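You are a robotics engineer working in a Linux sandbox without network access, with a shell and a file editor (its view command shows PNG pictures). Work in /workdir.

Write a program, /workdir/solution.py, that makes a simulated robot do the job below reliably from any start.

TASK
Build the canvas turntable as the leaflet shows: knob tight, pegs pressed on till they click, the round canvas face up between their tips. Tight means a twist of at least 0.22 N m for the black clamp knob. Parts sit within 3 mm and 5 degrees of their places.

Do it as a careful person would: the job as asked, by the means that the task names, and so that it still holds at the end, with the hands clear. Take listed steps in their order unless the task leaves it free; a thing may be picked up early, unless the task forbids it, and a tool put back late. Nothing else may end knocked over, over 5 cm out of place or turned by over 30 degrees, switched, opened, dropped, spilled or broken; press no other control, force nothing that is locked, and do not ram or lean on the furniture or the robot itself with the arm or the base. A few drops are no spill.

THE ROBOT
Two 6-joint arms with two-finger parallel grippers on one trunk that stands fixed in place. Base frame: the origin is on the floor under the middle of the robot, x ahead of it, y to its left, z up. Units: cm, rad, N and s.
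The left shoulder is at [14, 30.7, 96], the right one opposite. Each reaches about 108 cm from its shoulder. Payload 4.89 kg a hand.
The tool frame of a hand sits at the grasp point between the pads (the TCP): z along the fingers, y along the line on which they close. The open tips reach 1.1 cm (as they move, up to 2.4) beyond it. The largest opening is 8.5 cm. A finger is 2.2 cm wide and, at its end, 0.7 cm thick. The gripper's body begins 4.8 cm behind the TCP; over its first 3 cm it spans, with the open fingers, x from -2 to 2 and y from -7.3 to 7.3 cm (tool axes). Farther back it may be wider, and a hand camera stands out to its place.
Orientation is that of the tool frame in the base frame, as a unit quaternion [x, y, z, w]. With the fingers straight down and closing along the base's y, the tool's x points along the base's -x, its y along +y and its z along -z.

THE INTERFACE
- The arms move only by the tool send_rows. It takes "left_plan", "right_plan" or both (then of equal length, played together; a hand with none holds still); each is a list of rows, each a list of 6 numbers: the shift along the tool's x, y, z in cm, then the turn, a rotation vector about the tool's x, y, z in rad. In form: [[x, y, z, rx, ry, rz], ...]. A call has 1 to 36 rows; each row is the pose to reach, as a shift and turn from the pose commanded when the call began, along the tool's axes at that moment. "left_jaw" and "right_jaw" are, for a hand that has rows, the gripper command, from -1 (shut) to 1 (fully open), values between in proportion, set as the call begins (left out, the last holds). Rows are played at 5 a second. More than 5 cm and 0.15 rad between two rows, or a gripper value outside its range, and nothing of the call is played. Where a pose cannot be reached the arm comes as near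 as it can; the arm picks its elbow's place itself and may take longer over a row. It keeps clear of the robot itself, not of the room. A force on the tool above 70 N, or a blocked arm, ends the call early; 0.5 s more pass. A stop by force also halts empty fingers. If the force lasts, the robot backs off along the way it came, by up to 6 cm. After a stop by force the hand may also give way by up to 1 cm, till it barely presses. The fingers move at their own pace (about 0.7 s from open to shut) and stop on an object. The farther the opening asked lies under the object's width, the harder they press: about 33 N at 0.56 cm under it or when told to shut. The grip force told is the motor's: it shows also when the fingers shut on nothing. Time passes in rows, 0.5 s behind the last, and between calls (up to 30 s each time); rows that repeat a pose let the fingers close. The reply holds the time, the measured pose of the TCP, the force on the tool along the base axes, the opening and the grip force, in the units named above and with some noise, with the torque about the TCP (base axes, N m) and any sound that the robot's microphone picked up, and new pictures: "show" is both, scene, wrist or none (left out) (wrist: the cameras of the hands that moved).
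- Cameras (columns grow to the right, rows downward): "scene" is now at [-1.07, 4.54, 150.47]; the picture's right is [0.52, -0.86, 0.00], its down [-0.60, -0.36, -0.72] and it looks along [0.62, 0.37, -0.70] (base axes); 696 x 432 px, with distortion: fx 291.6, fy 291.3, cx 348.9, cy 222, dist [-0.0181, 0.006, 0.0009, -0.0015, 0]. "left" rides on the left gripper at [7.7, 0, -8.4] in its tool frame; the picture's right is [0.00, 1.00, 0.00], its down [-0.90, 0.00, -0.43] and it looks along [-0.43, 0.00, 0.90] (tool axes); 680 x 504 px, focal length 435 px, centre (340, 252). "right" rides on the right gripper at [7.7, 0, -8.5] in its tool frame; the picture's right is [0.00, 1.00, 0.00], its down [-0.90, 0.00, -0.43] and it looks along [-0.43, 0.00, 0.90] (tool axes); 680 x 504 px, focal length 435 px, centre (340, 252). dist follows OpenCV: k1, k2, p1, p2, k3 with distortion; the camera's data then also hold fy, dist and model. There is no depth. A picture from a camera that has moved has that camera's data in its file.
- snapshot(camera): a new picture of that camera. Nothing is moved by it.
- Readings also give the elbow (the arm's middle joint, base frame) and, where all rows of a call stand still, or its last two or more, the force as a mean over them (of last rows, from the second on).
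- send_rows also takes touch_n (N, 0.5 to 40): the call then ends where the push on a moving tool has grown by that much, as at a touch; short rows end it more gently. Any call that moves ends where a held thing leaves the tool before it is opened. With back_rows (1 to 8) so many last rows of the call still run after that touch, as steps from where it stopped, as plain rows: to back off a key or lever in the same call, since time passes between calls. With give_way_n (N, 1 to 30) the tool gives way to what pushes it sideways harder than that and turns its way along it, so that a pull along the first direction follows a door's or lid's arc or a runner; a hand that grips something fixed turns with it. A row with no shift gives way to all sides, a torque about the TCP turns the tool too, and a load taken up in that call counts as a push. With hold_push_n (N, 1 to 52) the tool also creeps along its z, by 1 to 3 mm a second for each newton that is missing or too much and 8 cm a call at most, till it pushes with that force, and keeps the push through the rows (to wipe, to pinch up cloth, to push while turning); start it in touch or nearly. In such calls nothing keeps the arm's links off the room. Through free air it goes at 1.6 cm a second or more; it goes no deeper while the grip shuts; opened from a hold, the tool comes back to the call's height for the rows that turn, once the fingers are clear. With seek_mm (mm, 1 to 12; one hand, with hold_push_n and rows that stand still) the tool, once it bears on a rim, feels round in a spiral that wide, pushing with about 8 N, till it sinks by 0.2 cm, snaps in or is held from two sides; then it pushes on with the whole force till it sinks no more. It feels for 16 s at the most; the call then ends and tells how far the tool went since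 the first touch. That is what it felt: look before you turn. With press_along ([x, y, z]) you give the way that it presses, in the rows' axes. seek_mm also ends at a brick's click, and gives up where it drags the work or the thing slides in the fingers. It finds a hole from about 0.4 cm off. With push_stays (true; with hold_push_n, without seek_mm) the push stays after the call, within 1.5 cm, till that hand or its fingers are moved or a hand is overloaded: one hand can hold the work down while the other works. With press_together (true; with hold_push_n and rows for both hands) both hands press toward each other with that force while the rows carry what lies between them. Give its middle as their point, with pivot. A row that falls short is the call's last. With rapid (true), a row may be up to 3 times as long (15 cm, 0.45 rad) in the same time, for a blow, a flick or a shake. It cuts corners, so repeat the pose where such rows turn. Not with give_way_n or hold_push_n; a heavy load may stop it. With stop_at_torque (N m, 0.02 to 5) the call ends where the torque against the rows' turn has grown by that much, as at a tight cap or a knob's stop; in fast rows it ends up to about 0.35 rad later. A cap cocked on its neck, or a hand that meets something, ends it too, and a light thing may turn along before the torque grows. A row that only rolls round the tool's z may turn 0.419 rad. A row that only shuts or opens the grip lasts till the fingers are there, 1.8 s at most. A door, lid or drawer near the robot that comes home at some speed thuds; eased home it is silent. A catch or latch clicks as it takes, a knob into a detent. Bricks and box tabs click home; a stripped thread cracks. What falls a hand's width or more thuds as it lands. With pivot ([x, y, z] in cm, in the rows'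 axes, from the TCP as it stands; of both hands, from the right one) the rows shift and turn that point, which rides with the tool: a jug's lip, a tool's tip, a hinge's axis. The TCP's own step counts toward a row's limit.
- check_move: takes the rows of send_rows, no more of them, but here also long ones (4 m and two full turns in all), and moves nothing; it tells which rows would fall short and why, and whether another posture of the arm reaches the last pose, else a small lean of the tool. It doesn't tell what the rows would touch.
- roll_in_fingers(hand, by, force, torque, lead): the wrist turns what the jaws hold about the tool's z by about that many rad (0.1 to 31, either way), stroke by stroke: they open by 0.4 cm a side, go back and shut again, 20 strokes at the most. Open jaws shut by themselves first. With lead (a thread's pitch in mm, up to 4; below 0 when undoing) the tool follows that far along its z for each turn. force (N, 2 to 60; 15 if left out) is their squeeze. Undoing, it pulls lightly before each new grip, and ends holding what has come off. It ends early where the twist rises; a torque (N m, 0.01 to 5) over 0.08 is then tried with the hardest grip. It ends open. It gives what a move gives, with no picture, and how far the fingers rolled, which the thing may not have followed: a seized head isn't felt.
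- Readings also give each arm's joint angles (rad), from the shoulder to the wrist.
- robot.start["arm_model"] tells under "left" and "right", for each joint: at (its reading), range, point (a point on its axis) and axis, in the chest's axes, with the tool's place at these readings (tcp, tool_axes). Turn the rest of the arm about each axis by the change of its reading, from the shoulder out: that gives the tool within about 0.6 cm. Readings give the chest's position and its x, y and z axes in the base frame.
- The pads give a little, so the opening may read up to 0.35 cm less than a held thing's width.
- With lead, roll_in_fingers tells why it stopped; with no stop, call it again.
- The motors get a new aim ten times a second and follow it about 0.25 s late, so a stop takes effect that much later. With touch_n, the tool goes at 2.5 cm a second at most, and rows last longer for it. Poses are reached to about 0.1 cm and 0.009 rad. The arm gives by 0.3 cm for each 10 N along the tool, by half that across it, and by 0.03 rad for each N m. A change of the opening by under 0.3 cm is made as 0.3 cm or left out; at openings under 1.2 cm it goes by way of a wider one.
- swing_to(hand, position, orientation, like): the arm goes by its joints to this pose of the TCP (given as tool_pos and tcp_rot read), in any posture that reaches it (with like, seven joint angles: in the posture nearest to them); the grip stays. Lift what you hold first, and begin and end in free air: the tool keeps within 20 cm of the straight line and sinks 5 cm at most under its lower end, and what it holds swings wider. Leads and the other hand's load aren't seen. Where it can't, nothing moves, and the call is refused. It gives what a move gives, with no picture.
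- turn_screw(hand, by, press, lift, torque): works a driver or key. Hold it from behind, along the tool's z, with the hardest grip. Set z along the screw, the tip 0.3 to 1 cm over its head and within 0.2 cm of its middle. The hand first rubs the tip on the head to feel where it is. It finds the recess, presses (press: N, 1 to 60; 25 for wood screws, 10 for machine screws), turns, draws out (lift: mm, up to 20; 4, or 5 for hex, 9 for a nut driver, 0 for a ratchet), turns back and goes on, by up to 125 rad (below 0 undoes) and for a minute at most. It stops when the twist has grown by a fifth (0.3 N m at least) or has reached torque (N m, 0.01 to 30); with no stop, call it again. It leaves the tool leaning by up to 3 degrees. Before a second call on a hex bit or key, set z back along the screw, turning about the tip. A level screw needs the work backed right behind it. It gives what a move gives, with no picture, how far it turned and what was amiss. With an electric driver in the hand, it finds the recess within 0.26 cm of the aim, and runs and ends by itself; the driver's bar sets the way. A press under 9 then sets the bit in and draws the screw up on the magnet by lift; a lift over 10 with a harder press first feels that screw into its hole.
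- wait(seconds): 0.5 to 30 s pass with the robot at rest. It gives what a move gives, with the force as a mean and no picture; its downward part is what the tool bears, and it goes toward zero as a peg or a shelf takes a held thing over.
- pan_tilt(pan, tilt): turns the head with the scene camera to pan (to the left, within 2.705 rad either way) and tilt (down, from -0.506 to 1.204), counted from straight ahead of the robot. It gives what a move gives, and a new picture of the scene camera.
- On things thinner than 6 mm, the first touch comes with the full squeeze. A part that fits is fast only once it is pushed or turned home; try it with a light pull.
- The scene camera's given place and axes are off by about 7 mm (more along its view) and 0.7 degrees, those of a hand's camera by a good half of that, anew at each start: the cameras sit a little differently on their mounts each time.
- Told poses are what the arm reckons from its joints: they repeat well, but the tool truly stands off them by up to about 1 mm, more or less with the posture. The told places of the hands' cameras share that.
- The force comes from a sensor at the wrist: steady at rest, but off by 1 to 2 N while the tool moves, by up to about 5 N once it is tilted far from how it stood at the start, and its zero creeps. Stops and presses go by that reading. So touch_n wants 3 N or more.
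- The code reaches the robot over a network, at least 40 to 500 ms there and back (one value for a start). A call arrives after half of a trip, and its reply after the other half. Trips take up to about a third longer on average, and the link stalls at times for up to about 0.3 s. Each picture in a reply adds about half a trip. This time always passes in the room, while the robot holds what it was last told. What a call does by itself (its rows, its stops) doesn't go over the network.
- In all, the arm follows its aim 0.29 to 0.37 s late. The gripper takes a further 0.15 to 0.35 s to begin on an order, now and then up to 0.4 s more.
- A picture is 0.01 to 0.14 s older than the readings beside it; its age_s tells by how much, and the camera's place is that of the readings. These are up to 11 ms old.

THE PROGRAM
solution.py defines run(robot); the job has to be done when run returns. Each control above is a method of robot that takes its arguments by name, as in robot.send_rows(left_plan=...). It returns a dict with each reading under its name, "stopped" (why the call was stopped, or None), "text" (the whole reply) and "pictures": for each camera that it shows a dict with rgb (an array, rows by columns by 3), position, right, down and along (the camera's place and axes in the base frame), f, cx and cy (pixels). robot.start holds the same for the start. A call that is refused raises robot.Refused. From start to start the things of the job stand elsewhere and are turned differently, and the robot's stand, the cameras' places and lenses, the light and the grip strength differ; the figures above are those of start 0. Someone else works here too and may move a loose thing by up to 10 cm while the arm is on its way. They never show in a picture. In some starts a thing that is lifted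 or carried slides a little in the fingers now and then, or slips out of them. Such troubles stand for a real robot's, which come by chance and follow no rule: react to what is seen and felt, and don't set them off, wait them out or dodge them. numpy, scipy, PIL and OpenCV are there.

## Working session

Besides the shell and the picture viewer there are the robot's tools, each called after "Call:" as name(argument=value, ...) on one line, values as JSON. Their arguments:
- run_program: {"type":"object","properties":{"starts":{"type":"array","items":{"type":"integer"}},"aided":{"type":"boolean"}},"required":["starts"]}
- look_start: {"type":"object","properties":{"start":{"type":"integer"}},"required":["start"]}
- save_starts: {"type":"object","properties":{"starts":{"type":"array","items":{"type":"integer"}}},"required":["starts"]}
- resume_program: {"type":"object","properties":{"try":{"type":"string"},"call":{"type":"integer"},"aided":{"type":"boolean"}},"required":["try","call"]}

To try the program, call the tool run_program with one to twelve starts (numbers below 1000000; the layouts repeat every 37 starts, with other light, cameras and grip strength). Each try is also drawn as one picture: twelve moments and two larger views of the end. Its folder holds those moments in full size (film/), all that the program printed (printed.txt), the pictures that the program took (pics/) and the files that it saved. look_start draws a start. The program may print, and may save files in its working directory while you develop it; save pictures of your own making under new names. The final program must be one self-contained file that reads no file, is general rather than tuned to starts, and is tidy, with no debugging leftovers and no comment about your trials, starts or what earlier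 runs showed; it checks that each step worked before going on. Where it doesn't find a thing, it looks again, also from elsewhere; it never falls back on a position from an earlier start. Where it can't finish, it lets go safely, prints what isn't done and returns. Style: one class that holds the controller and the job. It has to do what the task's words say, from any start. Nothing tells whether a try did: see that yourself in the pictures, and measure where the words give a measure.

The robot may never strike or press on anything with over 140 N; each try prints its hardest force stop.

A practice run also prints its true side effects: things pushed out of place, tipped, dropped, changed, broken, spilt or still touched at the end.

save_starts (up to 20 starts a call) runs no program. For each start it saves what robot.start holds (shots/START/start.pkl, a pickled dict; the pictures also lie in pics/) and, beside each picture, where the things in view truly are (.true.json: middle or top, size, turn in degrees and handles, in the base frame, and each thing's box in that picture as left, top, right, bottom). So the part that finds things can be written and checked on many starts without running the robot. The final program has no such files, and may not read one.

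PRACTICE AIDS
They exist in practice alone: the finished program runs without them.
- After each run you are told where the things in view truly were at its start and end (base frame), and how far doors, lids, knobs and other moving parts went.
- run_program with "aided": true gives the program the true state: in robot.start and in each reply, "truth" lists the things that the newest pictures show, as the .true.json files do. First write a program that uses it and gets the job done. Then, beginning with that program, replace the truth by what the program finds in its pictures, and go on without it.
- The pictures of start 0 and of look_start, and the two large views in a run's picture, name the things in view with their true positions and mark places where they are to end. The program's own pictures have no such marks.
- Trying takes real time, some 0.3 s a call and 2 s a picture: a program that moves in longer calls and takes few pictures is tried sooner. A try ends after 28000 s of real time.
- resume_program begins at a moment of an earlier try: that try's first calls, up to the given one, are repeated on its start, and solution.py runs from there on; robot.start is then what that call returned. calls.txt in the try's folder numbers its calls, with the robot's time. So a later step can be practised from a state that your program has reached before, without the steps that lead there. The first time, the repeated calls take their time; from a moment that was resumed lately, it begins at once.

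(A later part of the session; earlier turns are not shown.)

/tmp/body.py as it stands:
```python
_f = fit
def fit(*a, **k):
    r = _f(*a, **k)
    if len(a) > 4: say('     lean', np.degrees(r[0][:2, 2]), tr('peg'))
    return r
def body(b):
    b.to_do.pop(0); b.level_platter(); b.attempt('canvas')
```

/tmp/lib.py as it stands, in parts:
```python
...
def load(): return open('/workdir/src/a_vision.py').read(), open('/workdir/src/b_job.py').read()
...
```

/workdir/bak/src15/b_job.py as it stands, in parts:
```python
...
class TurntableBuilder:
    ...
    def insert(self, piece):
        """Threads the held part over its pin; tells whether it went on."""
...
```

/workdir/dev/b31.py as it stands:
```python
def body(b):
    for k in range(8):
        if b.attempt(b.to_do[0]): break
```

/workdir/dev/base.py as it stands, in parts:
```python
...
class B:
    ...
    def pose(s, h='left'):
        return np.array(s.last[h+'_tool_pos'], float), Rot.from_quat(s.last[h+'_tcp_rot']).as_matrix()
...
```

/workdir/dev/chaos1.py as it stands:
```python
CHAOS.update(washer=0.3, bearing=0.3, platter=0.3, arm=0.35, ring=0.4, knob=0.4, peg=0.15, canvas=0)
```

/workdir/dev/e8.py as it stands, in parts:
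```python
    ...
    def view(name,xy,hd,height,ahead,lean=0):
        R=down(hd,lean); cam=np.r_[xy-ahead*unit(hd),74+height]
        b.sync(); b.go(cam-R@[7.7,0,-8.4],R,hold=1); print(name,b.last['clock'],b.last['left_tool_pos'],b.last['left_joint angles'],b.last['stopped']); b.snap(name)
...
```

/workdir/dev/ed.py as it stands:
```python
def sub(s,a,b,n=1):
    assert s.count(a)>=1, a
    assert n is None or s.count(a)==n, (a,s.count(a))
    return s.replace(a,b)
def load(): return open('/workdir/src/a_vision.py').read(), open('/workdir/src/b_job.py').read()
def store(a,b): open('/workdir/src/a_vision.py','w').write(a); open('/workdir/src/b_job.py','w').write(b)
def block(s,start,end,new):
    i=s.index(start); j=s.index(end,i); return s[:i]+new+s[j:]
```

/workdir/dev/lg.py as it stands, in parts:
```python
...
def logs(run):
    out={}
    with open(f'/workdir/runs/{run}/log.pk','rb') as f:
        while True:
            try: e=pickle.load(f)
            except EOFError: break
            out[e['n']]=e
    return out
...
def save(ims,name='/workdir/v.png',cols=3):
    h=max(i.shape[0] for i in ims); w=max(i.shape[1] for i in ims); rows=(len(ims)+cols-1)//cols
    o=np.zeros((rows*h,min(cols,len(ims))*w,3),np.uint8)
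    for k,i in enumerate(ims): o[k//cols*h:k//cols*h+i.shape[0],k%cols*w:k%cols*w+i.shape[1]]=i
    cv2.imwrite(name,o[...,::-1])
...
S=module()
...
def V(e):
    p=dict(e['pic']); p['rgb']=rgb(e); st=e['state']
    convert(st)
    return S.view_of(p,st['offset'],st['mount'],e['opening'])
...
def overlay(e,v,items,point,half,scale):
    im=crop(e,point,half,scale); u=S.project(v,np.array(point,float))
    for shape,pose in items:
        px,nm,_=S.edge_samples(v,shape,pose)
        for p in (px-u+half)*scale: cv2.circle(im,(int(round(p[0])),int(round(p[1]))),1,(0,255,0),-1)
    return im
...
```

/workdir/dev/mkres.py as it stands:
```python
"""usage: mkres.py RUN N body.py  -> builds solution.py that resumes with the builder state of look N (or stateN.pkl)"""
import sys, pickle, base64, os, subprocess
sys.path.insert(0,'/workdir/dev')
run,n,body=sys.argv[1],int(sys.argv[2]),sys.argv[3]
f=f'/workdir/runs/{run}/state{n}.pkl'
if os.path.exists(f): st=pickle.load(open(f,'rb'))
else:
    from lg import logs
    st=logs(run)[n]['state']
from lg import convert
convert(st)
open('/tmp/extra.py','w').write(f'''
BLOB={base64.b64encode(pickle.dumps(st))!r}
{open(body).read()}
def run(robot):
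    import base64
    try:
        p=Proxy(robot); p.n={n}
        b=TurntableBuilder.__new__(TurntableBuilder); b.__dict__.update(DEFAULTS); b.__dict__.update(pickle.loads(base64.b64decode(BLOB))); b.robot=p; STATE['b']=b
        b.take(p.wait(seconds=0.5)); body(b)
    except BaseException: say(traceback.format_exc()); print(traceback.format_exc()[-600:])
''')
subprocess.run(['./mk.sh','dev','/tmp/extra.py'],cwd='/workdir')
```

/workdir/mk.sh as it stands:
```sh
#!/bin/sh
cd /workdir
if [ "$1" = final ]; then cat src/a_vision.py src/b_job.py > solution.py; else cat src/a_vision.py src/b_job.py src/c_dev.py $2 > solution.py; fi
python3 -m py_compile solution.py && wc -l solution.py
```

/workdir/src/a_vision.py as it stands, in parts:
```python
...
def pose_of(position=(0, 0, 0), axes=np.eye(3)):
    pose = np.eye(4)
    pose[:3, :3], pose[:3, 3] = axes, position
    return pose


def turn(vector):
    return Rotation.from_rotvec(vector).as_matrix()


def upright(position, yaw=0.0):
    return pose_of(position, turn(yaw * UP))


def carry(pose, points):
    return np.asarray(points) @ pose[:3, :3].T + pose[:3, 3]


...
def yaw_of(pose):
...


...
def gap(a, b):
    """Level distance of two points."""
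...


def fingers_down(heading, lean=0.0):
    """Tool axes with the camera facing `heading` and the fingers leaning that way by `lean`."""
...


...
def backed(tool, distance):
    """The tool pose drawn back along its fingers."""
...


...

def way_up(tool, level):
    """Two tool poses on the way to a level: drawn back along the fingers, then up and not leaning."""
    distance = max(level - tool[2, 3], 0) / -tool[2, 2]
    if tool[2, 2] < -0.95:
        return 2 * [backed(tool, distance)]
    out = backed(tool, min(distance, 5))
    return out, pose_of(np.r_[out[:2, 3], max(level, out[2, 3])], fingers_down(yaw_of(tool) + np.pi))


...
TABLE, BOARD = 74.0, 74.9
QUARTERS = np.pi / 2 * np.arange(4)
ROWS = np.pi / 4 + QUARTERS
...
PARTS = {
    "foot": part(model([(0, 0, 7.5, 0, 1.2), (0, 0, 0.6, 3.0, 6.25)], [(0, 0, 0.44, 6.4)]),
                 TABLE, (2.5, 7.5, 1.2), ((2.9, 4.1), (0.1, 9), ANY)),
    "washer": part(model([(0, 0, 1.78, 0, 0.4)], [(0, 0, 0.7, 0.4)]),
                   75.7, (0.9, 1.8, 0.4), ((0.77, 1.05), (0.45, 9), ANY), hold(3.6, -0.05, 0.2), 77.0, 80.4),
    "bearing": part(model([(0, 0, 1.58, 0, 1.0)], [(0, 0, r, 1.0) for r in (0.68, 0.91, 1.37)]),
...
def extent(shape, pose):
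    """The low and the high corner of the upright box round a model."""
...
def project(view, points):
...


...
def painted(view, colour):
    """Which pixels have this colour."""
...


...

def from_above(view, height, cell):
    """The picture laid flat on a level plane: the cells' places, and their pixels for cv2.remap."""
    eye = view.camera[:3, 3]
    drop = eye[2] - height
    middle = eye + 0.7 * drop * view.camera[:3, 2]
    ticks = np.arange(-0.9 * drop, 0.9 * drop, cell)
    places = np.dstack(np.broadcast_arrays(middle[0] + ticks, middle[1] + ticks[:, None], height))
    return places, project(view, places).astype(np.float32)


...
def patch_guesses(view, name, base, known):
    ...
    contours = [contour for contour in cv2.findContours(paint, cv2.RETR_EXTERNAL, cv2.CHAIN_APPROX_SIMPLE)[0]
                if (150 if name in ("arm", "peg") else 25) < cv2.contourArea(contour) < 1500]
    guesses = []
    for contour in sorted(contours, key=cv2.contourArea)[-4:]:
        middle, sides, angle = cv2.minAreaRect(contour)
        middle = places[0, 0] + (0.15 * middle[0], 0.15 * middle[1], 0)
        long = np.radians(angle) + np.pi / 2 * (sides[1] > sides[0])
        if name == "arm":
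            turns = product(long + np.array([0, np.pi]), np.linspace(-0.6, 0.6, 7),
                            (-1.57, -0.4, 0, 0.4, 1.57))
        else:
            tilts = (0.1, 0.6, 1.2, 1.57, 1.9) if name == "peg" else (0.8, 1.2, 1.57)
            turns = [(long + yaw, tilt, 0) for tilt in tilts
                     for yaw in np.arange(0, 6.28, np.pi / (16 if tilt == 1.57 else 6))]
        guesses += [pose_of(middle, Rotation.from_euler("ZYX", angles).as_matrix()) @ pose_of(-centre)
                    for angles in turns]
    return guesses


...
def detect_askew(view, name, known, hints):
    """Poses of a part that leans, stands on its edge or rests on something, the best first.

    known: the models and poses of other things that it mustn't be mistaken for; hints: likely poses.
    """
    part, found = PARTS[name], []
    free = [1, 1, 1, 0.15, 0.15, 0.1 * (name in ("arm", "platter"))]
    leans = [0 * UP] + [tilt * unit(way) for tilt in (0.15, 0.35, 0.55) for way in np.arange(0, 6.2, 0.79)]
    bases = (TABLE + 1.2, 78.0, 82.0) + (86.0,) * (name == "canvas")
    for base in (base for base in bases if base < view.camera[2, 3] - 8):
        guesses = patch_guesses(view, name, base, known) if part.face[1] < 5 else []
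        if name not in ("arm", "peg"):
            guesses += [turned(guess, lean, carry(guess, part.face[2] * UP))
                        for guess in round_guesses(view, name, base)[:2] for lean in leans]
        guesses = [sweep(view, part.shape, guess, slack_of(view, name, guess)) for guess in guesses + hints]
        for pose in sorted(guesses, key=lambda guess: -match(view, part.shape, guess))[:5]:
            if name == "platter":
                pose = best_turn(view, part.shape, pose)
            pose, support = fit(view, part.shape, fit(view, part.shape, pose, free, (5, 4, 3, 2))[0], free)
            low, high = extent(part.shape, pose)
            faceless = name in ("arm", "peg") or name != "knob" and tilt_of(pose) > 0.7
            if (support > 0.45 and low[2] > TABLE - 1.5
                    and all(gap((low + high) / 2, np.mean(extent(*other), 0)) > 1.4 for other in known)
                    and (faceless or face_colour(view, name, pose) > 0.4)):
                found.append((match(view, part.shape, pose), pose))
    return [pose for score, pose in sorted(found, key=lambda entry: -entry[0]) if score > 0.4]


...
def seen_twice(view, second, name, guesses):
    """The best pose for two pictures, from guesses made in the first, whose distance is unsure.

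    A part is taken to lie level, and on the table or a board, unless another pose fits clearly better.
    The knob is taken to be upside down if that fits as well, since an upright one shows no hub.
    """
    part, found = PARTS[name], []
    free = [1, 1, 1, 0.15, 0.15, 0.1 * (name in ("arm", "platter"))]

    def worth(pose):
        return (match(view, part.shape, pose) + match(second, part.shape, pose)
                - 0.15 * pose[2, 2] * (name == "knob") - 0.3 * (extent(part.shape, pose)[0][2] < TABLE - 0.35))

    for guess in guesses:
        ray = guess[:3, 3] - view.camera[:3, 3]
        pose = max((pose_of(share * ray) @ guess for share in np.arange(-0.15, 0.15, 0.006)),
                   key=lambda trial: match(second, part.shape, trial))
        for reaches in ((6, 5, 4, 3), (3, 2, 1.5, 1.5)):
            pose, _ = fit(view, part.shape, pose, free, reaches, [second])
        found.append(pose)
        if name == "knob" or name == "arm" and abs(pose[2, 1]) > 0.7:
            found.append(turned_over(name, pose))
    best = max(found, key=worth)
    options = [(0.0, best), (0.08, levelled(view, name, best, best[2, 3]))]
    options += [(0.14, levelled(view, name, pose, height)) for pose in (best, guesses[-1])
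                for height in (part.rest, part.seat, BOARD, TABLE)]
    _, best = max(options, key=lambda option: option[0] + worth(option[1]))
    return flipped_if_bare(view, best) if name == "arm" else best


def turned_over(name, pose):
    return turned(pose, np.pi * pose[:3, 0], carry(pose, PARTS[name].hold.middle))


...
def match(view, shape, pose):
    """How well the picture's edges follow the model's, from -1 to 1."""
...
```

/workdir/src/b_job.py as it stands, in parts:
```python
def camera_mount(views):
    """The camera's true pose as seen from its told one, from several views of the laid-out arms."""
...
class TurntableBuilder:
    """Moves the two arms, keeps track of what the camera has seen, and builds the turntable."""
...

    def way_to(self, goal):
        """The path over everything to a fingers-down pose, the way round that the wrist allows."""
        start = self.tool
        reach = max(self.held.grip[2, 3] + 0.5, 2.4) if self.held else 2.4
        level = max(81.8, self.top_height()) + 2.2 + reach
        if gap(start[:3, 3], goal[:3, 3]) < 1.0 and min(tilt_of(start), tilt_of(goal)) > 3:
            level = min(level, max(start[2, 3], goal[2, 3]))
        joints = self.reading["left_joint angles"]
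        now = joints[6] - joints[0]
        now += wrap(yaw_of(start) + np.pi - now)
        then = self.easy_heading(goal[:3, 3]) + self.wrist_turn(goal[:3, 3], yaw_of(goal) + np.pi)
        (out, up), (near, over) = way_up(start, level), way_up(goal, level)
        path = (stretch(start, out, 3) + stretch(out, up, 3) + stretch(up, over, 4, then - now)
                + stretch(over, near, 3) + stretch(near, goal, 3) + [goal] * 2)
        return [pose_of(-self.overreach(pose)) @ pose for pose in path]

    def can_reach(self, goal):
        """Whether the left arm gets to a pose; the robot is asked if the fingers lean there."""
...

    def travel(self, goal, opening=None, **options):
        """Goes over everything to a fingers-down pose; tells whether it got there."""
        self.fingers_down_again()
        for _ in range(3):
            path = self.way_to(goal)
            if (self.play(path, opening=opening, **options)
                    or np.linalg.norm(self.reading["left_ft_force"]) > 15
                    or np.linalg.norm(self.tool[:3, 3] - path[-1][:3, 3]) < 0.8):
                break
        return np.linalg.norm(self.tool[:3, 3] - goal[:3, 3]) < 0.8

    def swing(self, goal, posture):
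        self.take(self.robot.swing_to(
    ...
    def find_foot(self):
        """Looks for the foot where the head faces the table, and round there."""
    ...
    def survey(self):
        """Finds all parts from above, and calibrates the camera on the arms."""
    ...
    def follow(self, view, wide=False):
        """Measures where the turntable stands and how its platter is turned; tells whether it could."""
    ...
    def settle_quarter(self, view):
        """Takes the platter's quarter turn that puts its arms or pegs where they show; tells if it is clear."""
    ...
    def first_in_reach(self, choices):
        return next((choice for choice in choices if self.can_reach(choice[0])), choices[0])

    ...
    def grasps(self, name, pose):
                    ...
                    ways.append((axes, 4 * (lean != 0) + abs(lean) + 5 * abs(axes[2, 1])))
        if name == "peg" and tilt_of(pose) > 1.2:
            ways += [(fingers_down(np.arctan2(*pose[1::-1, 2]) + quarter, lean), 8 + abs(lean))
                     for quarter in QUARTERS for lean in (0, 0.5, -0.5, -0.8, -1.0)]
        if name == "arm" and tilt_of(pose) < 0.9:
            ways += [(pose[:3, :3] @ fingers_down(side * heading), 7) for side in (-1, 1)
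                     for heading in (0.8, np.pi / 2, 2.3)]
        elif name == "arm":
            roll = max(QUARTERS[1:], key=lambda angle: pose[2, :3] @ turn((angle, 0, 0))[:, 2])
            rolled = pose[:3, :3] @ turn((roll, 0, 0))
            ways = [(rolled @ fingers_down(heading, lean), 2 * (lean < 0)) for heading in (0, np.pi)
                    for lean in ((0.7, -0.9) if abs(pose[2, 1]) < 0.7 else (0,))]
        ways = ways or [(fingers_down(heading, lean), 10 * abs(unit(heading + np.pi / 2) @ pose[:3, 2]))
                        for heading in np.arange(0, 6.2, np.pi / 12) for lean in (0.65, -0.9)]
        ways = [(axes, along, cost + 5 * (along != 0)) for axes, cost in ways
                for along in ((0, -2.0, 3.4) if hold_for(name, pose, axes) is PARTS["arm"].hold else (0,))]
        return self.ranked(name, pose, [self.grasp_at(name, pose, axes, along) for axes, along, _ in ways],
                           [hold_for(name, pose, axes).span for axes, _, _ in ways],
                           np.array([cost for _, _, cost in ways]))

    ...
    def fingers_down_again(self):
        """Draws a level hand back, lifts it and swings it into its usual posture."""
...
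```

```bash
cd /workdir && cat > dev/fin.py <<'E'
"""views of a final-build run"""
import json,glob,pickle
from lg import *
from scipy.spatial.transform import Rotation
class Run:
    def __init__(s,run,start):
        s.run=run; st=pickle.load(open(f'/workdir/shots/{start}/start.pkl','rb'))
        tool=S.pose_of(st['left_tool_pos'],Rotation.from_quat(st['left_tcp_rot']).as_matrix())
        s.offset=np.array(st['pictures']['left']['position'])-S.carry(tool,S.CAMERA_PLACE); s.mount=np.eye(4)
        s.ns=sorted(int(f.split('/')[-1][:3]) for f in glob.glob(f'/workdir/runs/{run}/pics/*_left.json'))[1:]
    def e(s,n,opening=3.6):
        d=json.load(open(f'/workdir/runs/{s.run}/pics/{n:03d}_left.json')); im=cv2.imread(f'/workdir/runs/{s.run}/pics/{n:03d}_left.png')[...,::-1]
        d={k:(np.array(v) if isinstance(v,list) else v) for k,v in d.items()}; d['png']=cv2.imencode('.png',np.ascontiguousarray(im))[1]
        return dict(n=n,pic=d,opening=opening,state=dict(offset=s.offset,mount=s.mount,rails=None))
    def calibrate(s,ns):
        s.mount,err=S.camera_mount([V(s.e(n,8.5)) for n in ns]); print('mount',s.mount[:3,3],err)
E
cat > dev/c40.py <<'E'
import sys; sys.path.insert(0,'/workdir/dev')
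from fin import *
R=Run('033_start121',121); print(R.ns[:12])
R.calibrate([12,14,17,20,22,25])
sh=S.PARTS['arm'].shape; ims=[]
stand=S.upright((66.3,48.2,74))
for n,m in ((191,193),(204,207),(214,217),(224,227),(237,240),(250,253)):
    e=R.e(n); v=V(e); w=V(R.e(m))
    ps=S.detect_askew(v,'arm',[],[]); ps=[p for p in ps if S.gap(p[:3,3],(48,56))<6]
    print(n,[(p[:3,3].round(1).tolist(),p[2,:3].round(2).tolist(),round(S.match(v,sh,p),2)) for p in ps[:4]])
    if not ps: continue
    p=S.seen_twice(v,w,'arm',ps[:5]+ps[:1])
    print('  ->',p[:3,3],p[2,:3],np.degrees(S.yaw_of(p)).round(),S.match(v,sh,p),S.match(w,sh,p))
    ims+= [overlay(e,v,[(sh,p)],(47.9,55.8,75),100,2),overlay(R.e(m),w,[(sh,p)],(47.9,55.8,75),100,2)]
save(ims[:8],cols=4)
E
python3 dev/c40.py
```

```text
[4, 6, 9, 12, 14, 17, 20, 22, 25, 29, 32, 37]
mount [-0.33  0.02  0.13] 0.1412667591301897
191 [([46.2, 55.9, 83.2], [0.04, -1.0, -0.0], np.float64(0.65)), ([46.2, 55.9, 78.5], [0.0, 1.0, -0.0], np.float64(0.64)), ([47.3, 57.2, 76.5], [0.6, -0.8, -0.0], np.float64(0.64)), ([46.2, 55.9, 83.2], [-0.02, -1.0, -0.0], np.float64(0.63))]
  -> [46.95 55.55 77.78] [-0.01 -1.    0.  ] 50.0 0.5500826528331904 0.2728796817401825
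204 [([45.9, 55.6, 83.2], [-0.01, -1.0, -0.0], np.float64(0.65)), ([46.2, 55.9, 83.2], [0.03, -1.0, -0.0], np.float64(0.65)), ([47.2, 57.1, 76.4], [0.6, -0.8, -0.0], np.float64(0.64)), ([46.1, 55.8, 83.5], [-0.28, -0.96, -0.0], np.float64(0.64))]
  -> [47.16 55.82 76.91] [-0.21 -0.98  0.  ] 50.0 0.5606008803064835 0.2858990220911292
214 [([46.2, 55.9, 83.2], [0.03, -1.0, -0.01], np.float64(0.65)), ([47.3, 57.2, 76.5], [0.59, -0.8, -0.01], np.float64(0.65)), ([46.2, 55.9, 83.3], [-0.03, -1.0, -0.01], np.float64(0.65)), ([46.1, 55.7, 83.2], [0.01, -1.0, -0.01], np.float64(0.63))]
  -> [46.46 56.19 78.88] [-0.2   0.98 -0.01] 50.0 0.6277958076844843 0.1759380447686519
224 [([45.9, 55.5, 81.3], [-0.7, 0.71, -0.0], np.float64(0.67)), ([47.1, 57.0, 76.5], [0.58, -0.81, -0.0], np.float64(0.65)), ([47.6, 57.6, 77.2], [0.39, -0.92, -0.0], np.float64(0.65)), ([46.1, 55.8, 79.2], [-0.22, 0.98, -0.0], np.float64(0.63))]
  -> [48.6  57.54 76.03] [0.33 0.94 0.  ] -130.0 0.6098657456818665 0.3121199554365154
237 [([46.1, 55.7, 83.2], [-0.03, -1.0, -0.01], np.float64(0.66)), ([46.1, 55.7, 83.2], [0.0, -1.0, -0.01], np.float64(0.66)), ([46.4, 56.1, 79.8], [-0.39, 0.92, -0.01], np.float64(0.64)), ([46.2, 55.9, 78.5], [-0.01, 1.0, -0.01], np.float64(0.64))]
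  -> [46.4  56.08 79.39] [-0.31  0.95 -0.01] 50.0 0.672943847740484 0.18734480444756335
250 [([46.2, 55.9, 83.0], [0.05, -1.0, -0.0], np.float64(0.66)), ([46.2, 55.9, 83.1], [0.02, -1.0, -0.0], np.float64(0.64)), ([46.3, 55.9, 81.2], [-0.7, 0.71, -0.0], np.float64(0.63)), ([47.2, 57.2, 76.4], [0.6, -0.8, -0.0], np.float64(0.63))]
  -> [46.63 56.37 81.07] [ 0. -1. -0.] -130.0 0.5383691544507877 0.21205385769982743
```

View /workdir/v.png

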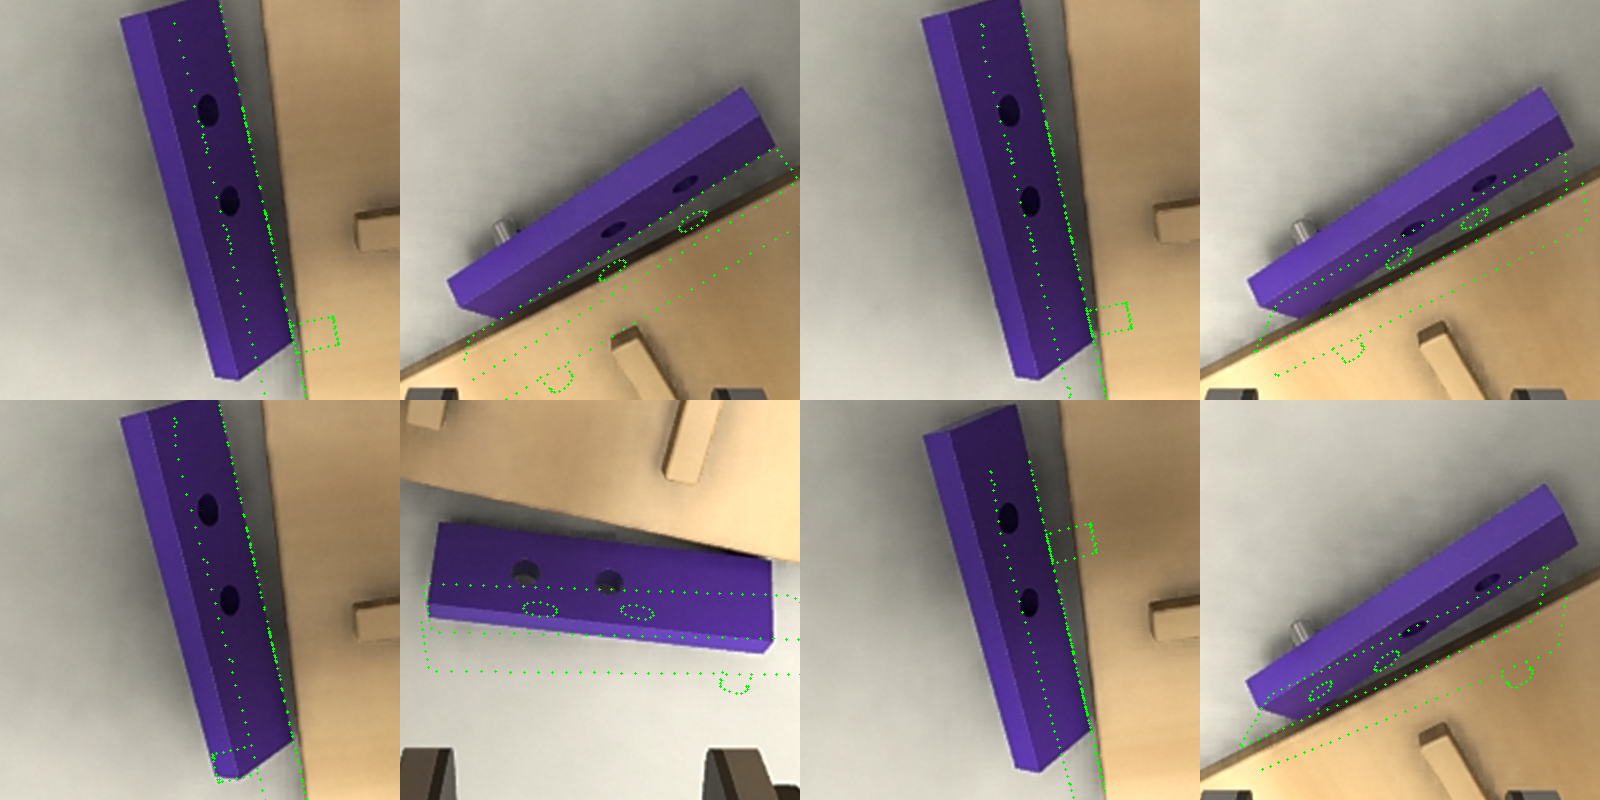

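```bash
cd /workdir && grep -n "def painted" -A 8 src/a_vision.py; grep -n "^def sweep" -A 22 src/a_vision.py; cat > dev/e44.py <<'E'
from ed import *
a,b=load()
a=sub(a,'''def from_above(view, height, cell):''','''def likeness(view, name, pose):
    """How well a part's edges match; an arm's paint also has to fill its outline and end there."""
    part = PARTS[name]
    score = match(view, part.shape, pose)
    if name != "arm" or score < 0.1:
        return score
    corners = project(view, carry(pose, list(product(*zip(*part.shape.slabs[0][1:])))))
    inside = cv2.fillConvexPoly(np.zeros(view.colour.shape[:2], np.uint8),
                                cv2.convexHull(corners.round().astype(np.int32)), 1)
    around = cv2.dilate(inside, np.ones((21, 21), np.uint8)) > inside
    paint = painted(view, part.colour)
    return score + 0.7 * (paint[inside > 0].mean() - 2 * paint[around].mean())


def from_above(view, height, cell):''')
a=sub(a,'''        for pose in sorted(guesses, key=lambda guess: -match(view, part.shape, guess))[:5]:''','''        for pose in sorted(guesses, key=lambda guess: -likeness(view, name, guess))[:5]:''')
a=sub(a,'''            if (support > 0.45 and low[2] > TABLE - 1.5
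''','''            if (support > 0.45 and match(view, part.shape, pose) > 0.4 and low[2] > TABLE - 1.5
''')
a=sub(a,'''                found.append((match(view, part.shape, pose), pose))
    return [pose for score, pose in sorted(found, key=lambda entry: -entry[0]) if score > 0.4]
''','''                found.append(pose)
    return sorted(found, key=lambda pose: -likeness(view, name, pose))
''')
a=sub(a,'''        return (match(view, part.shape, pose) + match(second, part.shape, pose)
                - 0.15 * pose[2, 2] * (name == "knob") - 0.3 * (extent(part.shape, pose)[0][2] < TABLE - 0.35))
''','''        return (likeness(view, name, pose) + likeness(second, name, pose)
                - 0.15 * pose[2, 2] * (name == "knob") - 0.3 * (extent(part.shape, pose)[0][2] < TABLE - 0.35))
''')
store(a,b)
E
cd dev && python3 e44.py && cd .. && time python3 dev/c40.py
```

```text
343:def painted(view, colour):
344-    """Which pixels have this colour."""
345-    (first, last), chroma, light = colour
346-    hue, strength, lightness = np.moveaxis(view.colour, 2, 0)
347-    return (((hue - first) % (2 * np.pi) < last - first) & (strength >= chroma[0])
348-            & (strength < chroma[1]) & (lightness > light[0]) & (lightness < light[1]))
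349-
350-
351-def edge_samples(view, shape, pose):
371:def sweep(view, shape, pose, spans):
372-    """The pose on a grid within ±spans (the model's x, y, z and turns) whose edges match best."""
373-    pixels, normals, change = edge_samples(view, shape, pose)
374-    if len(pixels) < 15:
375-        return pose
376-    some = slice(None, None, 1 + len(pixels) // 260)
377-    pixels, normals, change = pixels[some], normals[some], change[some]
378-    speed = np.sqrt((change ** 2).sum(1).mean(0))
379-    counts = np.ceil(np.asarray(spans) * speed / 1.5)
380-    while np.prod(2 * counts + 1) > 9000:
381-        counts = np.floor(counts * 0.9)
382-    ticks = [np.linspace(-span, span, 2 * int(n) + 1) * (n > 0) for span, n in zip(spans, counts)]
383-    steps = np.stack(np.meshgrid(*ticks), -1).reshape(-1, 6)
384-    moved = (pixels[..., None] + change @ steps.T + 0.5).astype(int)
385-    rows, columns = view.edges.shape
386-    found = view.edges[moved[:, 1].clip(0, rows - 1), moved[:, 0].clip(0, columns - 1)]
387-    score = ((normals[:, 0] - 1j * normals[:, 1]) ** 2 @ found).real
388-    return nudged(pose, steps[score.argmax()])
389-
390-
391-def edge_offsets(view, pixels, normals, reach):
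392-    """How far along each normal the likeliest edge lies, and how clear it is (0 to 1)."""
393-    offsets = np.arange(-reach - 1, reach + 1.1, 0.5)
[4, 6, 9, 12, 14, 17, 20, 22, 25, 29, 32, 37]
mount [-0.33  0.02  0.13] 0.1412667591301897
191 [([48.2, 56.6, 75.1], [-0.38, -0.0, 0.92], np.float64(0.49)), ([47.1, 55.3, 75.2], [0.01, 0.0, 1.0], np.float64(0.5)), ([48.3, 56.7, 75.2], [-0.01, -0.0, 1.0], np.float64(0.5)), ([47.1, 55.3, 74.2], [0.5, 0.0, 0.86], np.float64(0.48))]
  -> [48.26 56.66 76.24] [-0.  0. -1.] -130.0 0.549583193390828 0.5429986848326288
204 [([48.3, 56.7, 75.2], [-0.01, -0.0, 1.0], np.float64(0.52)), ([48.2, 56.7, 75.2], [-0.38, -0.0, 0.92], np.float64(0.5)), ([47.1, 55.3, 75.2], [0.01, 0.0, 1.0], np.float64(0.51)), ([48.0, 56.9, 75.2], [-0.03, -0.37, 0.93], np.float64(0.51))]
  -> [48.26 56.68 76.15] [ 0. -0. -1.] -130.0 0.557192235442728 0.5358522968041775
214 [([48.2, 56.6, 75.2], [-0.38, -0.01, 0.92], np.float64(0.51)), ([48.3, 56.7, 75.1], [-0.01, -0.01, 1.0], np.float64(0.52)), ([47.1, 55.3, 75.2], [0.01, 0.01, 1.0], np.float64(0.52)), ([47.2, 55.3, 74.6], [0.39, 0.01, 0.92], np.float64(0.49))]
  -> [47.11 55.29 74.8 ] [-0.  0. -1.] 50.0 0.6620104051060579 0.5719340930225085
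224 [([48.3, 56.7, 74.9], [-0.46, -0.0, 0.89], np.float64(0.51)), ([47.2, 55.4, 74.2], [0.49, -0.0, 0.87], np.float64(0.46)), ([47.2, 55.4, 74.2], [0.47, -0.0, 0.88], np.float64(0.46)), ([48.3, 56.8, 75.3], [-0.4, 0.0, 0.92], np.float64(0.47))]
  -> [48.12 56.5  76.5 ] [-0. -0. -1.] -130.0 0.49746077961112245 0.3865648039023104
237 [([48.2, 56.6, 75.2], [-0.38, -0.01, 0.92], np.float64(0.5)), ([48.3, 56.7, 75.2], [-0.02, -0.01, 1.0], np.float64(0.51)), ([47.1, 55.3, 75.2], [0.02, 0.01, 1.0], np.float64(0.5)), ([48.2, 56.5, 75.0], [-0.48, -0.01, 0.88], np.float64(0.48))]
  -> [48.23 56.72 75.7 ] [ 0. -0. -1.] -132.0 0.47856423536105935 0.48712643208973716
250 [([47.2, 55.4, 74.2], [0.34, 0.01, 0.94], np.float64(0.5)), ([48.2, 56.6, 75.0], [-0.37, -0.01, 0.93], np.float64(0.49)), ([47.1, 55.3, 75.2], [0.01, 0.01, 1.0], np.float64(0.5)), ([47.6, 56.4, 77.2], [0.35, 0.1, 0.93], np.float64(0.58))]
  -> [46.97 55.39 75.7 ] [ 0.  0. -1.] 50.0 0.5155603892232192 0.5925679914524226
real	0m54.849s
user	1m25.103s
sys	0m2.322s
```

```bash
cd /workdir && cat > dev/e45.py <<'E'
from ed import *
a,b=load()
a=sub(a,'''            turns = product(long + np.array([0, np.pi]), np.linspace(-0.6, 0.6, 7),
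                            (-1.57, -0.4, 0, 0.4, 1.57))
''','''            turns = [(long + yaw, pitch, roll) for yaw in (0, np.pi)
                     for roll in (0, 0.4, -0.4, 1.57, -1.57, 2.3, -2.3)
                     for pitch in (np.linspace(-0.6, 0.6, 7) if abs(roll) < 2 else (0,))]
''')
a=sub(a,'''        if name == "knob" or name == "arm" and abs(pose[2, 1]) > 0.7:''','''        if name == "knob" or name == "arm" and on_edge(pose):''')
a=sub(a,'''def turned_over(name, pose):''','''def on_edge(pose):
    """Whether an arm stands on a long edge, upright or leaning on its stud."""
    return abs(pose[2, 1]) > 0.6


def turned_over(name, pose):''')
a=sub(a,'''def way_up(tool, level):''','''def way_up(tool, level, back=5):''')
a=sub(a,'''min(distance, 5))''','''min(distance, back))''')
b=sub(b,'''    def way_to(self, goal):''','''    def way_to(self, goal, back=5):''')
b=sub(b,'''way_up(start, level), way_up(goal, level)''','''way_up(start, level, back), way_up(goal, level)''')
b=sub(b,'''        """Goes over everything to a fingers-down pose; tells whether it got there."""
        self.fingers_down_again()
        for _ in range(3):
            path = self.way_to(goal)
''','''        """Goes over everything to a fingers-down pose; tells whether it got there.

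        A leaning hand that the arm can't draw back any farther rises from where it is.
        """
        self.fingers_down_again()
        back = 5
        for _ in range(3):
            start, path = self.tool, self.way_to(goal, back)
''')
b=sub(b,'''                break
        return np.linalg.norm(self.tool[:3, 3] - goal[:3, 3]) < 0.8
''','''                break
            back = 5 * (np.linalg.norm(self.tool[:3, 3] - start[:3, 3]) > 1)
        return np.linalg.norm(self.tool[:3, 3] - goal[:3, 3]) < 0.8
''')
b=sub(b,'''if self.can_reach(choice[0])), choices[0])''','''if self.can_reach(backed(choice[0], 3.5))), choices[0])''')
b=sub(b,'''            roll = max(QUARTERS[1:], key=lambda angle: pose[2, :3] @ turn((angle, 0, 0))[:, 2])
            rolled = pose[:3, :3] @ turn((roll, 0, 0))
            ways = [(rolled @ fingers_down(heading, lean), 2 * (lean < 0)) for heading in (0, np.pi)
                    for lean in ((0.7, -0.9) if abs(pose[2, 1]) < 0.7 else (0,))]
''','''            roll, leans = (-np.copysign(np.pi / 2, pose[2, 1]), (0,)) if on_edge(pose) else (np.pi, (0.7, -0.9))
            ways = [(pose[:3, :3] @ turn((roll, 0, 0)) @ fingers_down(heading, lean), 2 * (lean < 0))
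                    for heading in (0, np.pi) for lean in leans]
''')
store(a,b)
E
cd dev && python3 e45.py && cd .. && sed -i 's/for n,m in ((191,193),(204,207),(214,217),(224,227),(237,240),(250,253))/for n,m in ((191,193),(214,217),(224,227),(250,253))/; s/,round(S.match(v,sh,p),2))/,float(round(S.likeness(v,"arm",p),2)))/' dev/c40.py && time python3 dev/c40.py
```

```text
[4, 6, 9, 12, 14, 17, 20, 22, 25, 29, 32, 37]
mount [-0.33  0.02  0.13] 0.1412667591301897
191 [([46.8, 55.5, 75.2], [0.01, 0.76, -0.65], 1.66), ([48.0, 56.9, 75.2], [-0.01, -0.76, -0.65], 1.49), ([48.4, 56.5, 76.3], [-0.02, 0.75, -0.66], 1.19), ([47.3, 55.1, 76.3], [0.01, -0.76, -0.65], 1.17)]
  -> [46.81 55.53 75.38] [-0.01  0.76 -0.65] 50.0 0.95725175498384 0.8344396684117548
214 [([46.8, 55.5, 75.2], [0.01, 0.76, -0.65], 1.66), ([48.0, 56.9, 75.2], [-0.01, -0.76, -0.65], 1.5), ([47.3, 55.1, 76.1], [0.02, -0.75, -0.66], 1.18), ([48.4, 56.5, 76.1], [-0.01, 0.75, -0.66], 1.18)]
  -> [46.8  55.53 75.36] [-0.01  0.76 -0.65] 50.0 0.9591510751388894 0.9613952572793202
224 [([46.8, 55.5, 75.3], [0.0, 0.76, -0.65], 1.64), ([48.0, 57.0, 75.4], [-0.07, -0.76, -0.65], 1.37), ([48.4, 56.6, 75.8], [-0.12, 0.69, -0.71], 1.21), ([47.3, 55.1, 76.3], [0.01, -0.76, -0.65], 1.1)]
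  -> [46.81 55.53 75.34] [-0.01  0.76 -0.65] 50.0 0.9616377177867205 0.8347527832796664
250 [([46.8, 55.5, 75.2], [0.01, 0.76, -0.65], 1.66), ([48.0, 56.9, 75.2], [-0.01, -0.76, -0.65], 1.49), ([48.4, 56.5, 76.3], [-0.01, 0.76, -0.65], 1.16), ([47.3, 55.1, 76.3], [0.01, -0.76, -0.65], 1.15)]
  -> [46.82 55.52 75.31] [-0.    0.76 -0.65] 50.0 0.970460522417416 0.966592139687181
real	0m37.867s
user	0m58.976s
sys	0m1.610s
```

View /workdir/v.png

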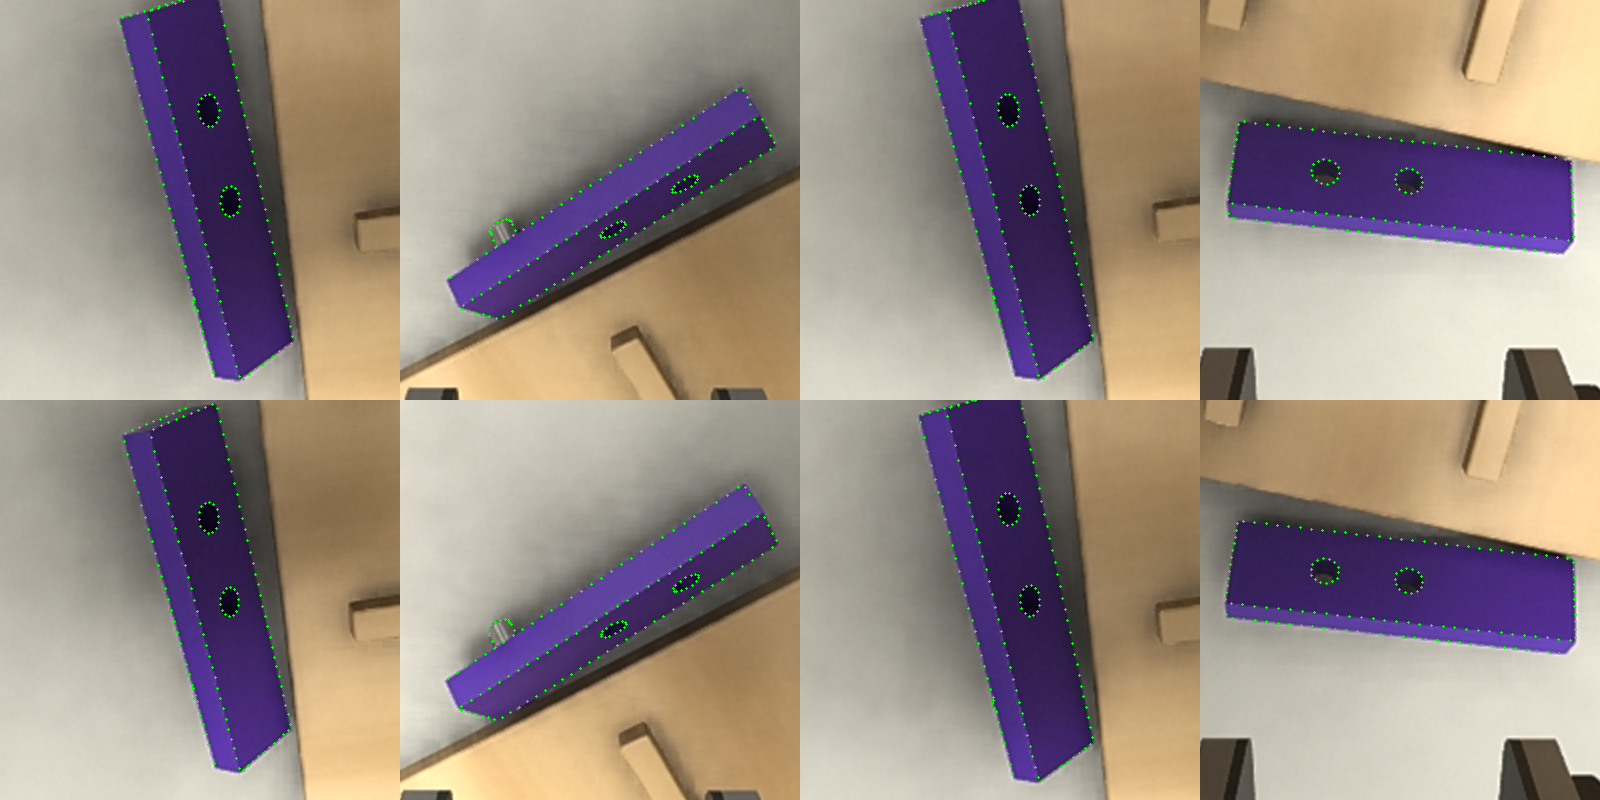

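```bash
cd /workdir && sed -n '186,194p' runs/033_start121/calls.txt | tr '\n' ';'; cat > dev/c41.py <<'E'
import sys; sys.path.insert(0,'/workdir/dev')
from fin import *
R=Run('033_start121',121)
st=pickle.load(open('/workdir/shots/121/start.pkl','rb'))
class Fake: start=st
b=S.TurntableBuilder(Fake()); queue=list(R.ns)
b.travel=lambda *a,**k: True
def look():
    e=R.e(queue.pop(0),8.5); e['state']['mount']=b.mount; return V(e)
b.look=look
b.find_foot(); b.survey(); print(queue[:2],{k:len(v) for k,v in b.loose.items()},b.rails[:3,3],b.mount[:3,3])
for name in ('washer','bearing','platter'): b.pieces.append((name,S.PARTS[name].seat-74,0.0,0.0)); b.loose[name]=[]; b.to_do.pop(0)
for k in range(3): b.pieces.append(('arm',7.2,4.8,S.ROWS[k])); b.to_do.pop(0)
b.loose['arm']=[]; b.lost=S.upright((48,56,85))
queue[:]=[189]; v=look(); print(b.follow(v,wide=True),b.settle_quarter(v),b.stand[:3,3],np.degrees(S.yaw_of(b.stand)))
pickle.dump({k:v for k,v in b.__dict__.items() if k not in('robot','reading','travel','look')},open('/workdir/runs/033_start121/state190.pkl','wb'))
E
python3 dev/c41.py && python3 dev/mkres.py 033_start121 190 dev/b31.py
```

```text
186 468.7 s snapshot;187 471.7 s send_rows;188 472.0 s snapshot;189 481.7 s send_rows;190 482.0 s snapshot;191 483.9 s check_move;192 493.4 s send_rows;193 493.6 s snapshot;194 496.1 s send_rows;[29, 32] {'washer': 1, 'bearing': 1, 'platter': 1, 'arm': 4, 'ring': 1, 'knob': 1, 'peg': 4, 'canvas': 1} [36.8  64.35 74.  ] [-0.33  0.02  0.13]
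True True [66.37 48.18 74.  ] 10.279742209731891
1973 solution.py
```

Call:
resume_program(try="033_start121", call=186)

```text
start 121: the program ran to its end; ended at 581 s after 39 calls; force stops 0; side effects: none; picture: runs/035_start121/film.png
truly, at the start (base frame, cm): turntable foot middle [66.3, 48.2, 77.2], turned -68.0 degrees; bronze thrust washer middle [41.5, 81.5, 75.9], turned -45.0 degrees; ball bearing middle [71.4, 32.0, 75.4], turned -43.0 degrees; aluminium platter middle [50.9, 73.5, 78.7], turned -25.0 degrees; purple turntable arm middle [31.1, 70.1, 76.6], turned 45.0 degrees; purple turntable arm middle [34.9, 66.2, 76.6], turned -135.0 degrees; purple turntable arm middle [38.7, 62.4, 76.6], turned -135.0 degrees; purple turntable arm middle [42.5, 58.6, 76.6], turned 45.0 degrees; yellow clamp ring middle [77.1, 26.6, 75.5], turned -43.0 degrees; round blank canvas middle [86.9, 35.3, 79.7], turned -43.0 degrees; black clamp knob middle [83.4, 20.7, 75.8], turned -43.0 degrees; orange canvas peg middle [66.9, 25.9, 77.2], turned -43.0 degrees; orange canvas peg middle [70.9, 22.2, 77.2], turned -43.0 degrees; orange canvas peg middle [74.8, 18.5, 77.2], turned -43.0 degrees; orange canvas peg middle [78.7, 14.8, 77.2], turned -43.0 degrees; arm board middle [42.8, 70.3, 75.4], turned -45.0 degrees
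truly, at the end (base frame, cm): turntable foot middle [66.3, 48.2, 77.2], turned -67.0 degrees; aluminium platter middle [66.3, 48.2, 81.4], turned -35.0 degrees; purple turntable arm middle [69.6, 52.9, 82.1], turned 56.0 degrees; purple turntable arm middle [61.7, 51.4, 82.1], turned 145.0 degrees; purple turntable arm middle [63.1, 43.5, 82.1], turned -124.0 degrees; purple turntable arm middle [71.0, 44.9, 82.1], turned -34.0 degrees; yellow clamp ring middle [77.1, 26.6, 75.5], turned -43.0 degrees; round blank canvas middle [86.9, 35.3, 79.7], turned -43.0 degrees; black clamp knob middle [83.4, 20.7, 75.8], turned -43.0 degrees; orange canvas peg middle [66.9, 25.9, 77.2], turned -43.0 degrees; orange canvas peg middle [70.9, 22.2, 77.2], turned -43.0 degrees; orange canvas peg middle [74.8, 18.5, 77.2], turned -43.0 degrees; orange canvas peg middle [78.7, 14.8, 77.2], turned -43.0 degrees; canvas board middle [81.7, 29.8, 76.4], turned -43.0 degrees; turntable leaflet middle [90.7, 66.0, 87.3], turned -46.0 degrees; arm board middle [42.7, 70.3, 75.4], turned -45.0 degrees
arm FAILED@211 arm@229
```

```bash
cd /workdir && rm -rf bak/src35 && cp -r src bak/src35 && timeout 500 python3 dev/c31.py 2>&1 | cut -c1-170 | tail -22; sed -i 's/arm=0.35, ring=0.4, knob=0.4, peg=0.15/arm=0.35, ring=0.4, knob=0.5, peg=0.25/' dev/chaos1.py; ./mk.sh dev dev/chaos1.py
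```

```text
025_start57 371 peg [75.27 17.94 76.  ] tilt 88 mid [75.54 19.77 76.05] ([75.7, 20.2, 76.1], 90) 4.9
028_start100 214 arm not found
028_start100 222 arm [38.14 59.44 76.77] tilt 88 mid [37.18 59.28 76.62] ([36.9, 59.7, 76.7], 87) 9.6
028_start100 230 arm not found
028_start100 238 arm not found
028_start100 246 arm [38.11 59.44 76.83] tilt 88 mid [37.15 59.28 76.68] ([36.9, 59.7, 76.7], 87) 9.6
028_start100 254 arm not found
028_start100 296 arm [38.13 59.46 76.82] tilt 87 mid [37.17 59.3  76.68] ([36.9, 59.7, 76.7], 87) 14.0
028_start101 103 washer [65.18 53.91 76.41] tilt 17 mid [65.25 53.91 76.6 ] ([65.1, 53.9, 76.6], 16) 3.4
028_start102 168 ring [74.19 39.52 76.83] tilt 90 mid [73.77 39.95 76.83] ([73.8, 39.9, 76.9], 90) 4.3
028_start102 178 ring [73.35 40.37 76.94] tilt 90 mid [73.77 39.94 76.93] ([73.8, 39.9, 76.9], 90) 4.8
028_start102 359 peg [63.95 48.24 81.23] tilt 0 mid [63.95 48.24 83.08] ([64.0, 48.2, 83.5], 0) 4.5
028_start102 424 canvas [77.99 49.01 74.49] tilt 4 mid [77.96 49.06 75.29] ([78.0, 49.0, 75.3], 176) 3.8
028_start103 39 washer [46.74 73.02 78.48] tilt 0 mid [46.74 73.02 78.68] ([46.7, 72.9, 78.7], 0) 4.8
028_start103 53 washer [45.54 74.18 78.49] tilt 0 mid [45.54 74.18 78.69] ([45.6, 74.1, 78.7], 0) 5.0
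028_start103 66 washer [44.54 74.77 78.54] tilt 0 mid [44.54 74.77 78.74] ([44.5, 74.7, 78.7], 0) 5.0
028_start103 87 washer [44.82 77.43 76.58] tilt 89 mid [45.   77.34 76.58] ([44.3, 77.1, 76.6], 73) 4.1
028_start103 97 washer [44.45 77.13 76.56] tilt 73 mid [44.28 77.23 76.62] ([44.3, 77.1, 76.6], 73) 4.2
028_start103 107 washer [44.43 77.11 76.68] tilt 74 mid [44.26 77.2  76.73] ([44.3, 77.1, 76.6], 73) 3.9
028_start103 178 platter [53.21 71.33 75.32] tilt 14 mid [53.6  70.89 78.49] ([53.7, 70.7, 78.3], 14) 19.4
028_start107 322 peg [80.09 41.26 76.11] tilt 93 mid [78.69 42.46 76.03] ([78.3, 42.8, 76.1], 92) 5.3
028_start107 338 peg [73.42 32.21 76.07] tilt 91 mid [71.57 32.07 76.04] ([71.2, 32.1, 76.1], 90) 5.5
1961 solution.py
```

```bash
cd /workdir && cat dev/c31.py | head -24; cat > dev/c42.py <<'E'
import sys; sys.path.insert(0,'/workdir/dev')
from lg import *
import types
old=types.ModuleType('o'); exec(open('/workdir/bak/solution33.py').read(),old.__dict__)
L=logs('028_start100')
for n in (212,214,220,228,230):
    e=L[n]; v=V(e)
    for M in (old,S):
        ps=M.detect_askew(v,'arm',[],[]); ps=[p for p in ps if S.gap(p[:3,3],(37,59.7))<6]
        print(n,e['where'][:18],[(p[:3,3].round(1).tolist(),p[2,:3].round(1).tolist(),float(round(S.match(v,S.PARTS['arm'].shape,p),2)),float(round(S.likeness(v,'arm',p),2))) for p in ps[:2]])
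E
python3 dev/c42.py
```

```text
import sys; sys.path.insert(0,'/workdir/dev')
from lg import *
import time
def show(p): return f'{p[:3,3]} tilt {np.degrees(S.tilt_of(p)):.0f}'
def truth(e,name,p): 
    t=[x for x in e['truth'] or [] if x['name'].endswith(' '+name)]
    return min([(x['centre'],x['tilt']) for x in t],key=lambda x:np.linalg.norm(x[0]-p[:3,3]),default=None)
# two-view cases
import glob,os
for run in sorted(glob.glob('runs/02[0458]_*')):
    run=os.path.basename(run)
    if not os.path.exists(f'runs/{run}/log.pk'): continue
    L=logs(run); ks=sorted(L)
    for i,k in enumerate(ks):
        e=L[k]
        if 'settled' in e['where']:
            e0=L[ks[i-1]]; name=e['state']['to_do'][0]; b=builder(e0['state']); v=V(e0); v2=V(e)
            t0=time.time(); old=[p for p in b.loose[name]]
            hint=min(old,key=b.turn_of) if old else None
            if hint is None: continue
            b.forget(name,hint); b.record(v,name,[hint])
            c=[p for p in b.loose[name] if S.gap(S.middle_of(name,p),S.middle_of(name,hint))<2]
            if not c: print(run,k,name,'not found'); continue
            b.peer=lambda *a,**k: v2
212 peer<find<grasp [([38.6, 59.6, 77.0], [-0.4, 0.9, -0.1], 0.77, 1.19), ([38.1, 59.5, 76.8], [-0.2, 1.0, 0.0], 0.73, 1.29)]
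212 peer<find<grasp [([38.1, 59.5, 76.8], [-0.2, 1.0, 0.0], 0.73, 1.29), ([38.1, 59.5, 76.8], [-0.2, 1.0, 0.0], 0.72, 1.29)]
214 peer<settled<find [([38.1, 59.5, 76.8], [-0.2, 1.0, 0.1], 0.79, 1.46), ([38.1, 59.5, 76.8], [-0.2, 1.0, 0.1], 0.79, 1.46)]
214 peer<settled<find [([38.1, 59.5, 76.8], [-0.2, 1.0, 0.1], 0.79, 1.46), ([38.1, 59.5, 76.8], [-0.2, 1.0, 0.1], 0.79, 1.46)]
220 peer<find<grasp [([38.1, 59.4, 77.0], [-0.1, 1.0, 0.0], 0.83, 1.48), ([38.4, 59.6, 76.9], [-0.0, 1.0, 0.0], 0.79, 1.39)]
220 peer<find<grasp [([38.1, 59.4, 77.0], [-0.1, 1.0, 0.0], 0.83, 1.48), ([37.7, 60.1, 77.4], [0.3, -1.0, -0.0], 0.78, 1.43)]
228 peer<find<grasp [([36.9, 59.5, 77.2], [-0.3, 0.9, -0.0], 0.79, 1.37), ([37.6, 59.0, 77.2], [-0.0, 1.0, 0.0], 0.78, 1.36)]
228 peer<find<grasp [([38.2, 59.5, 77.1], [0.1, 1.0, 0.0], 0.78, 1.44), ([36.2, 59.1, 76.8], [0.2, 1.0, -0.0], 0.77, 1.41)]
230 peer<settled<find [([37.7, 60.1, 76.8], [-0.2, -1.0, -0.0], 0.77, 1.4), ([37.7, 60.1, 76.8], [-0.2, -1.0, -0.0], 0.76, 1.38)]
230 peer<settled<find [([37.7, 60.1, 76.8], [-0.2, -1.0, -0.0], 0.77, 1.4), ([37.7, 60.1, 76.8], [-0.2, -1.0, -0.0], 0.76, 1.38)]
```

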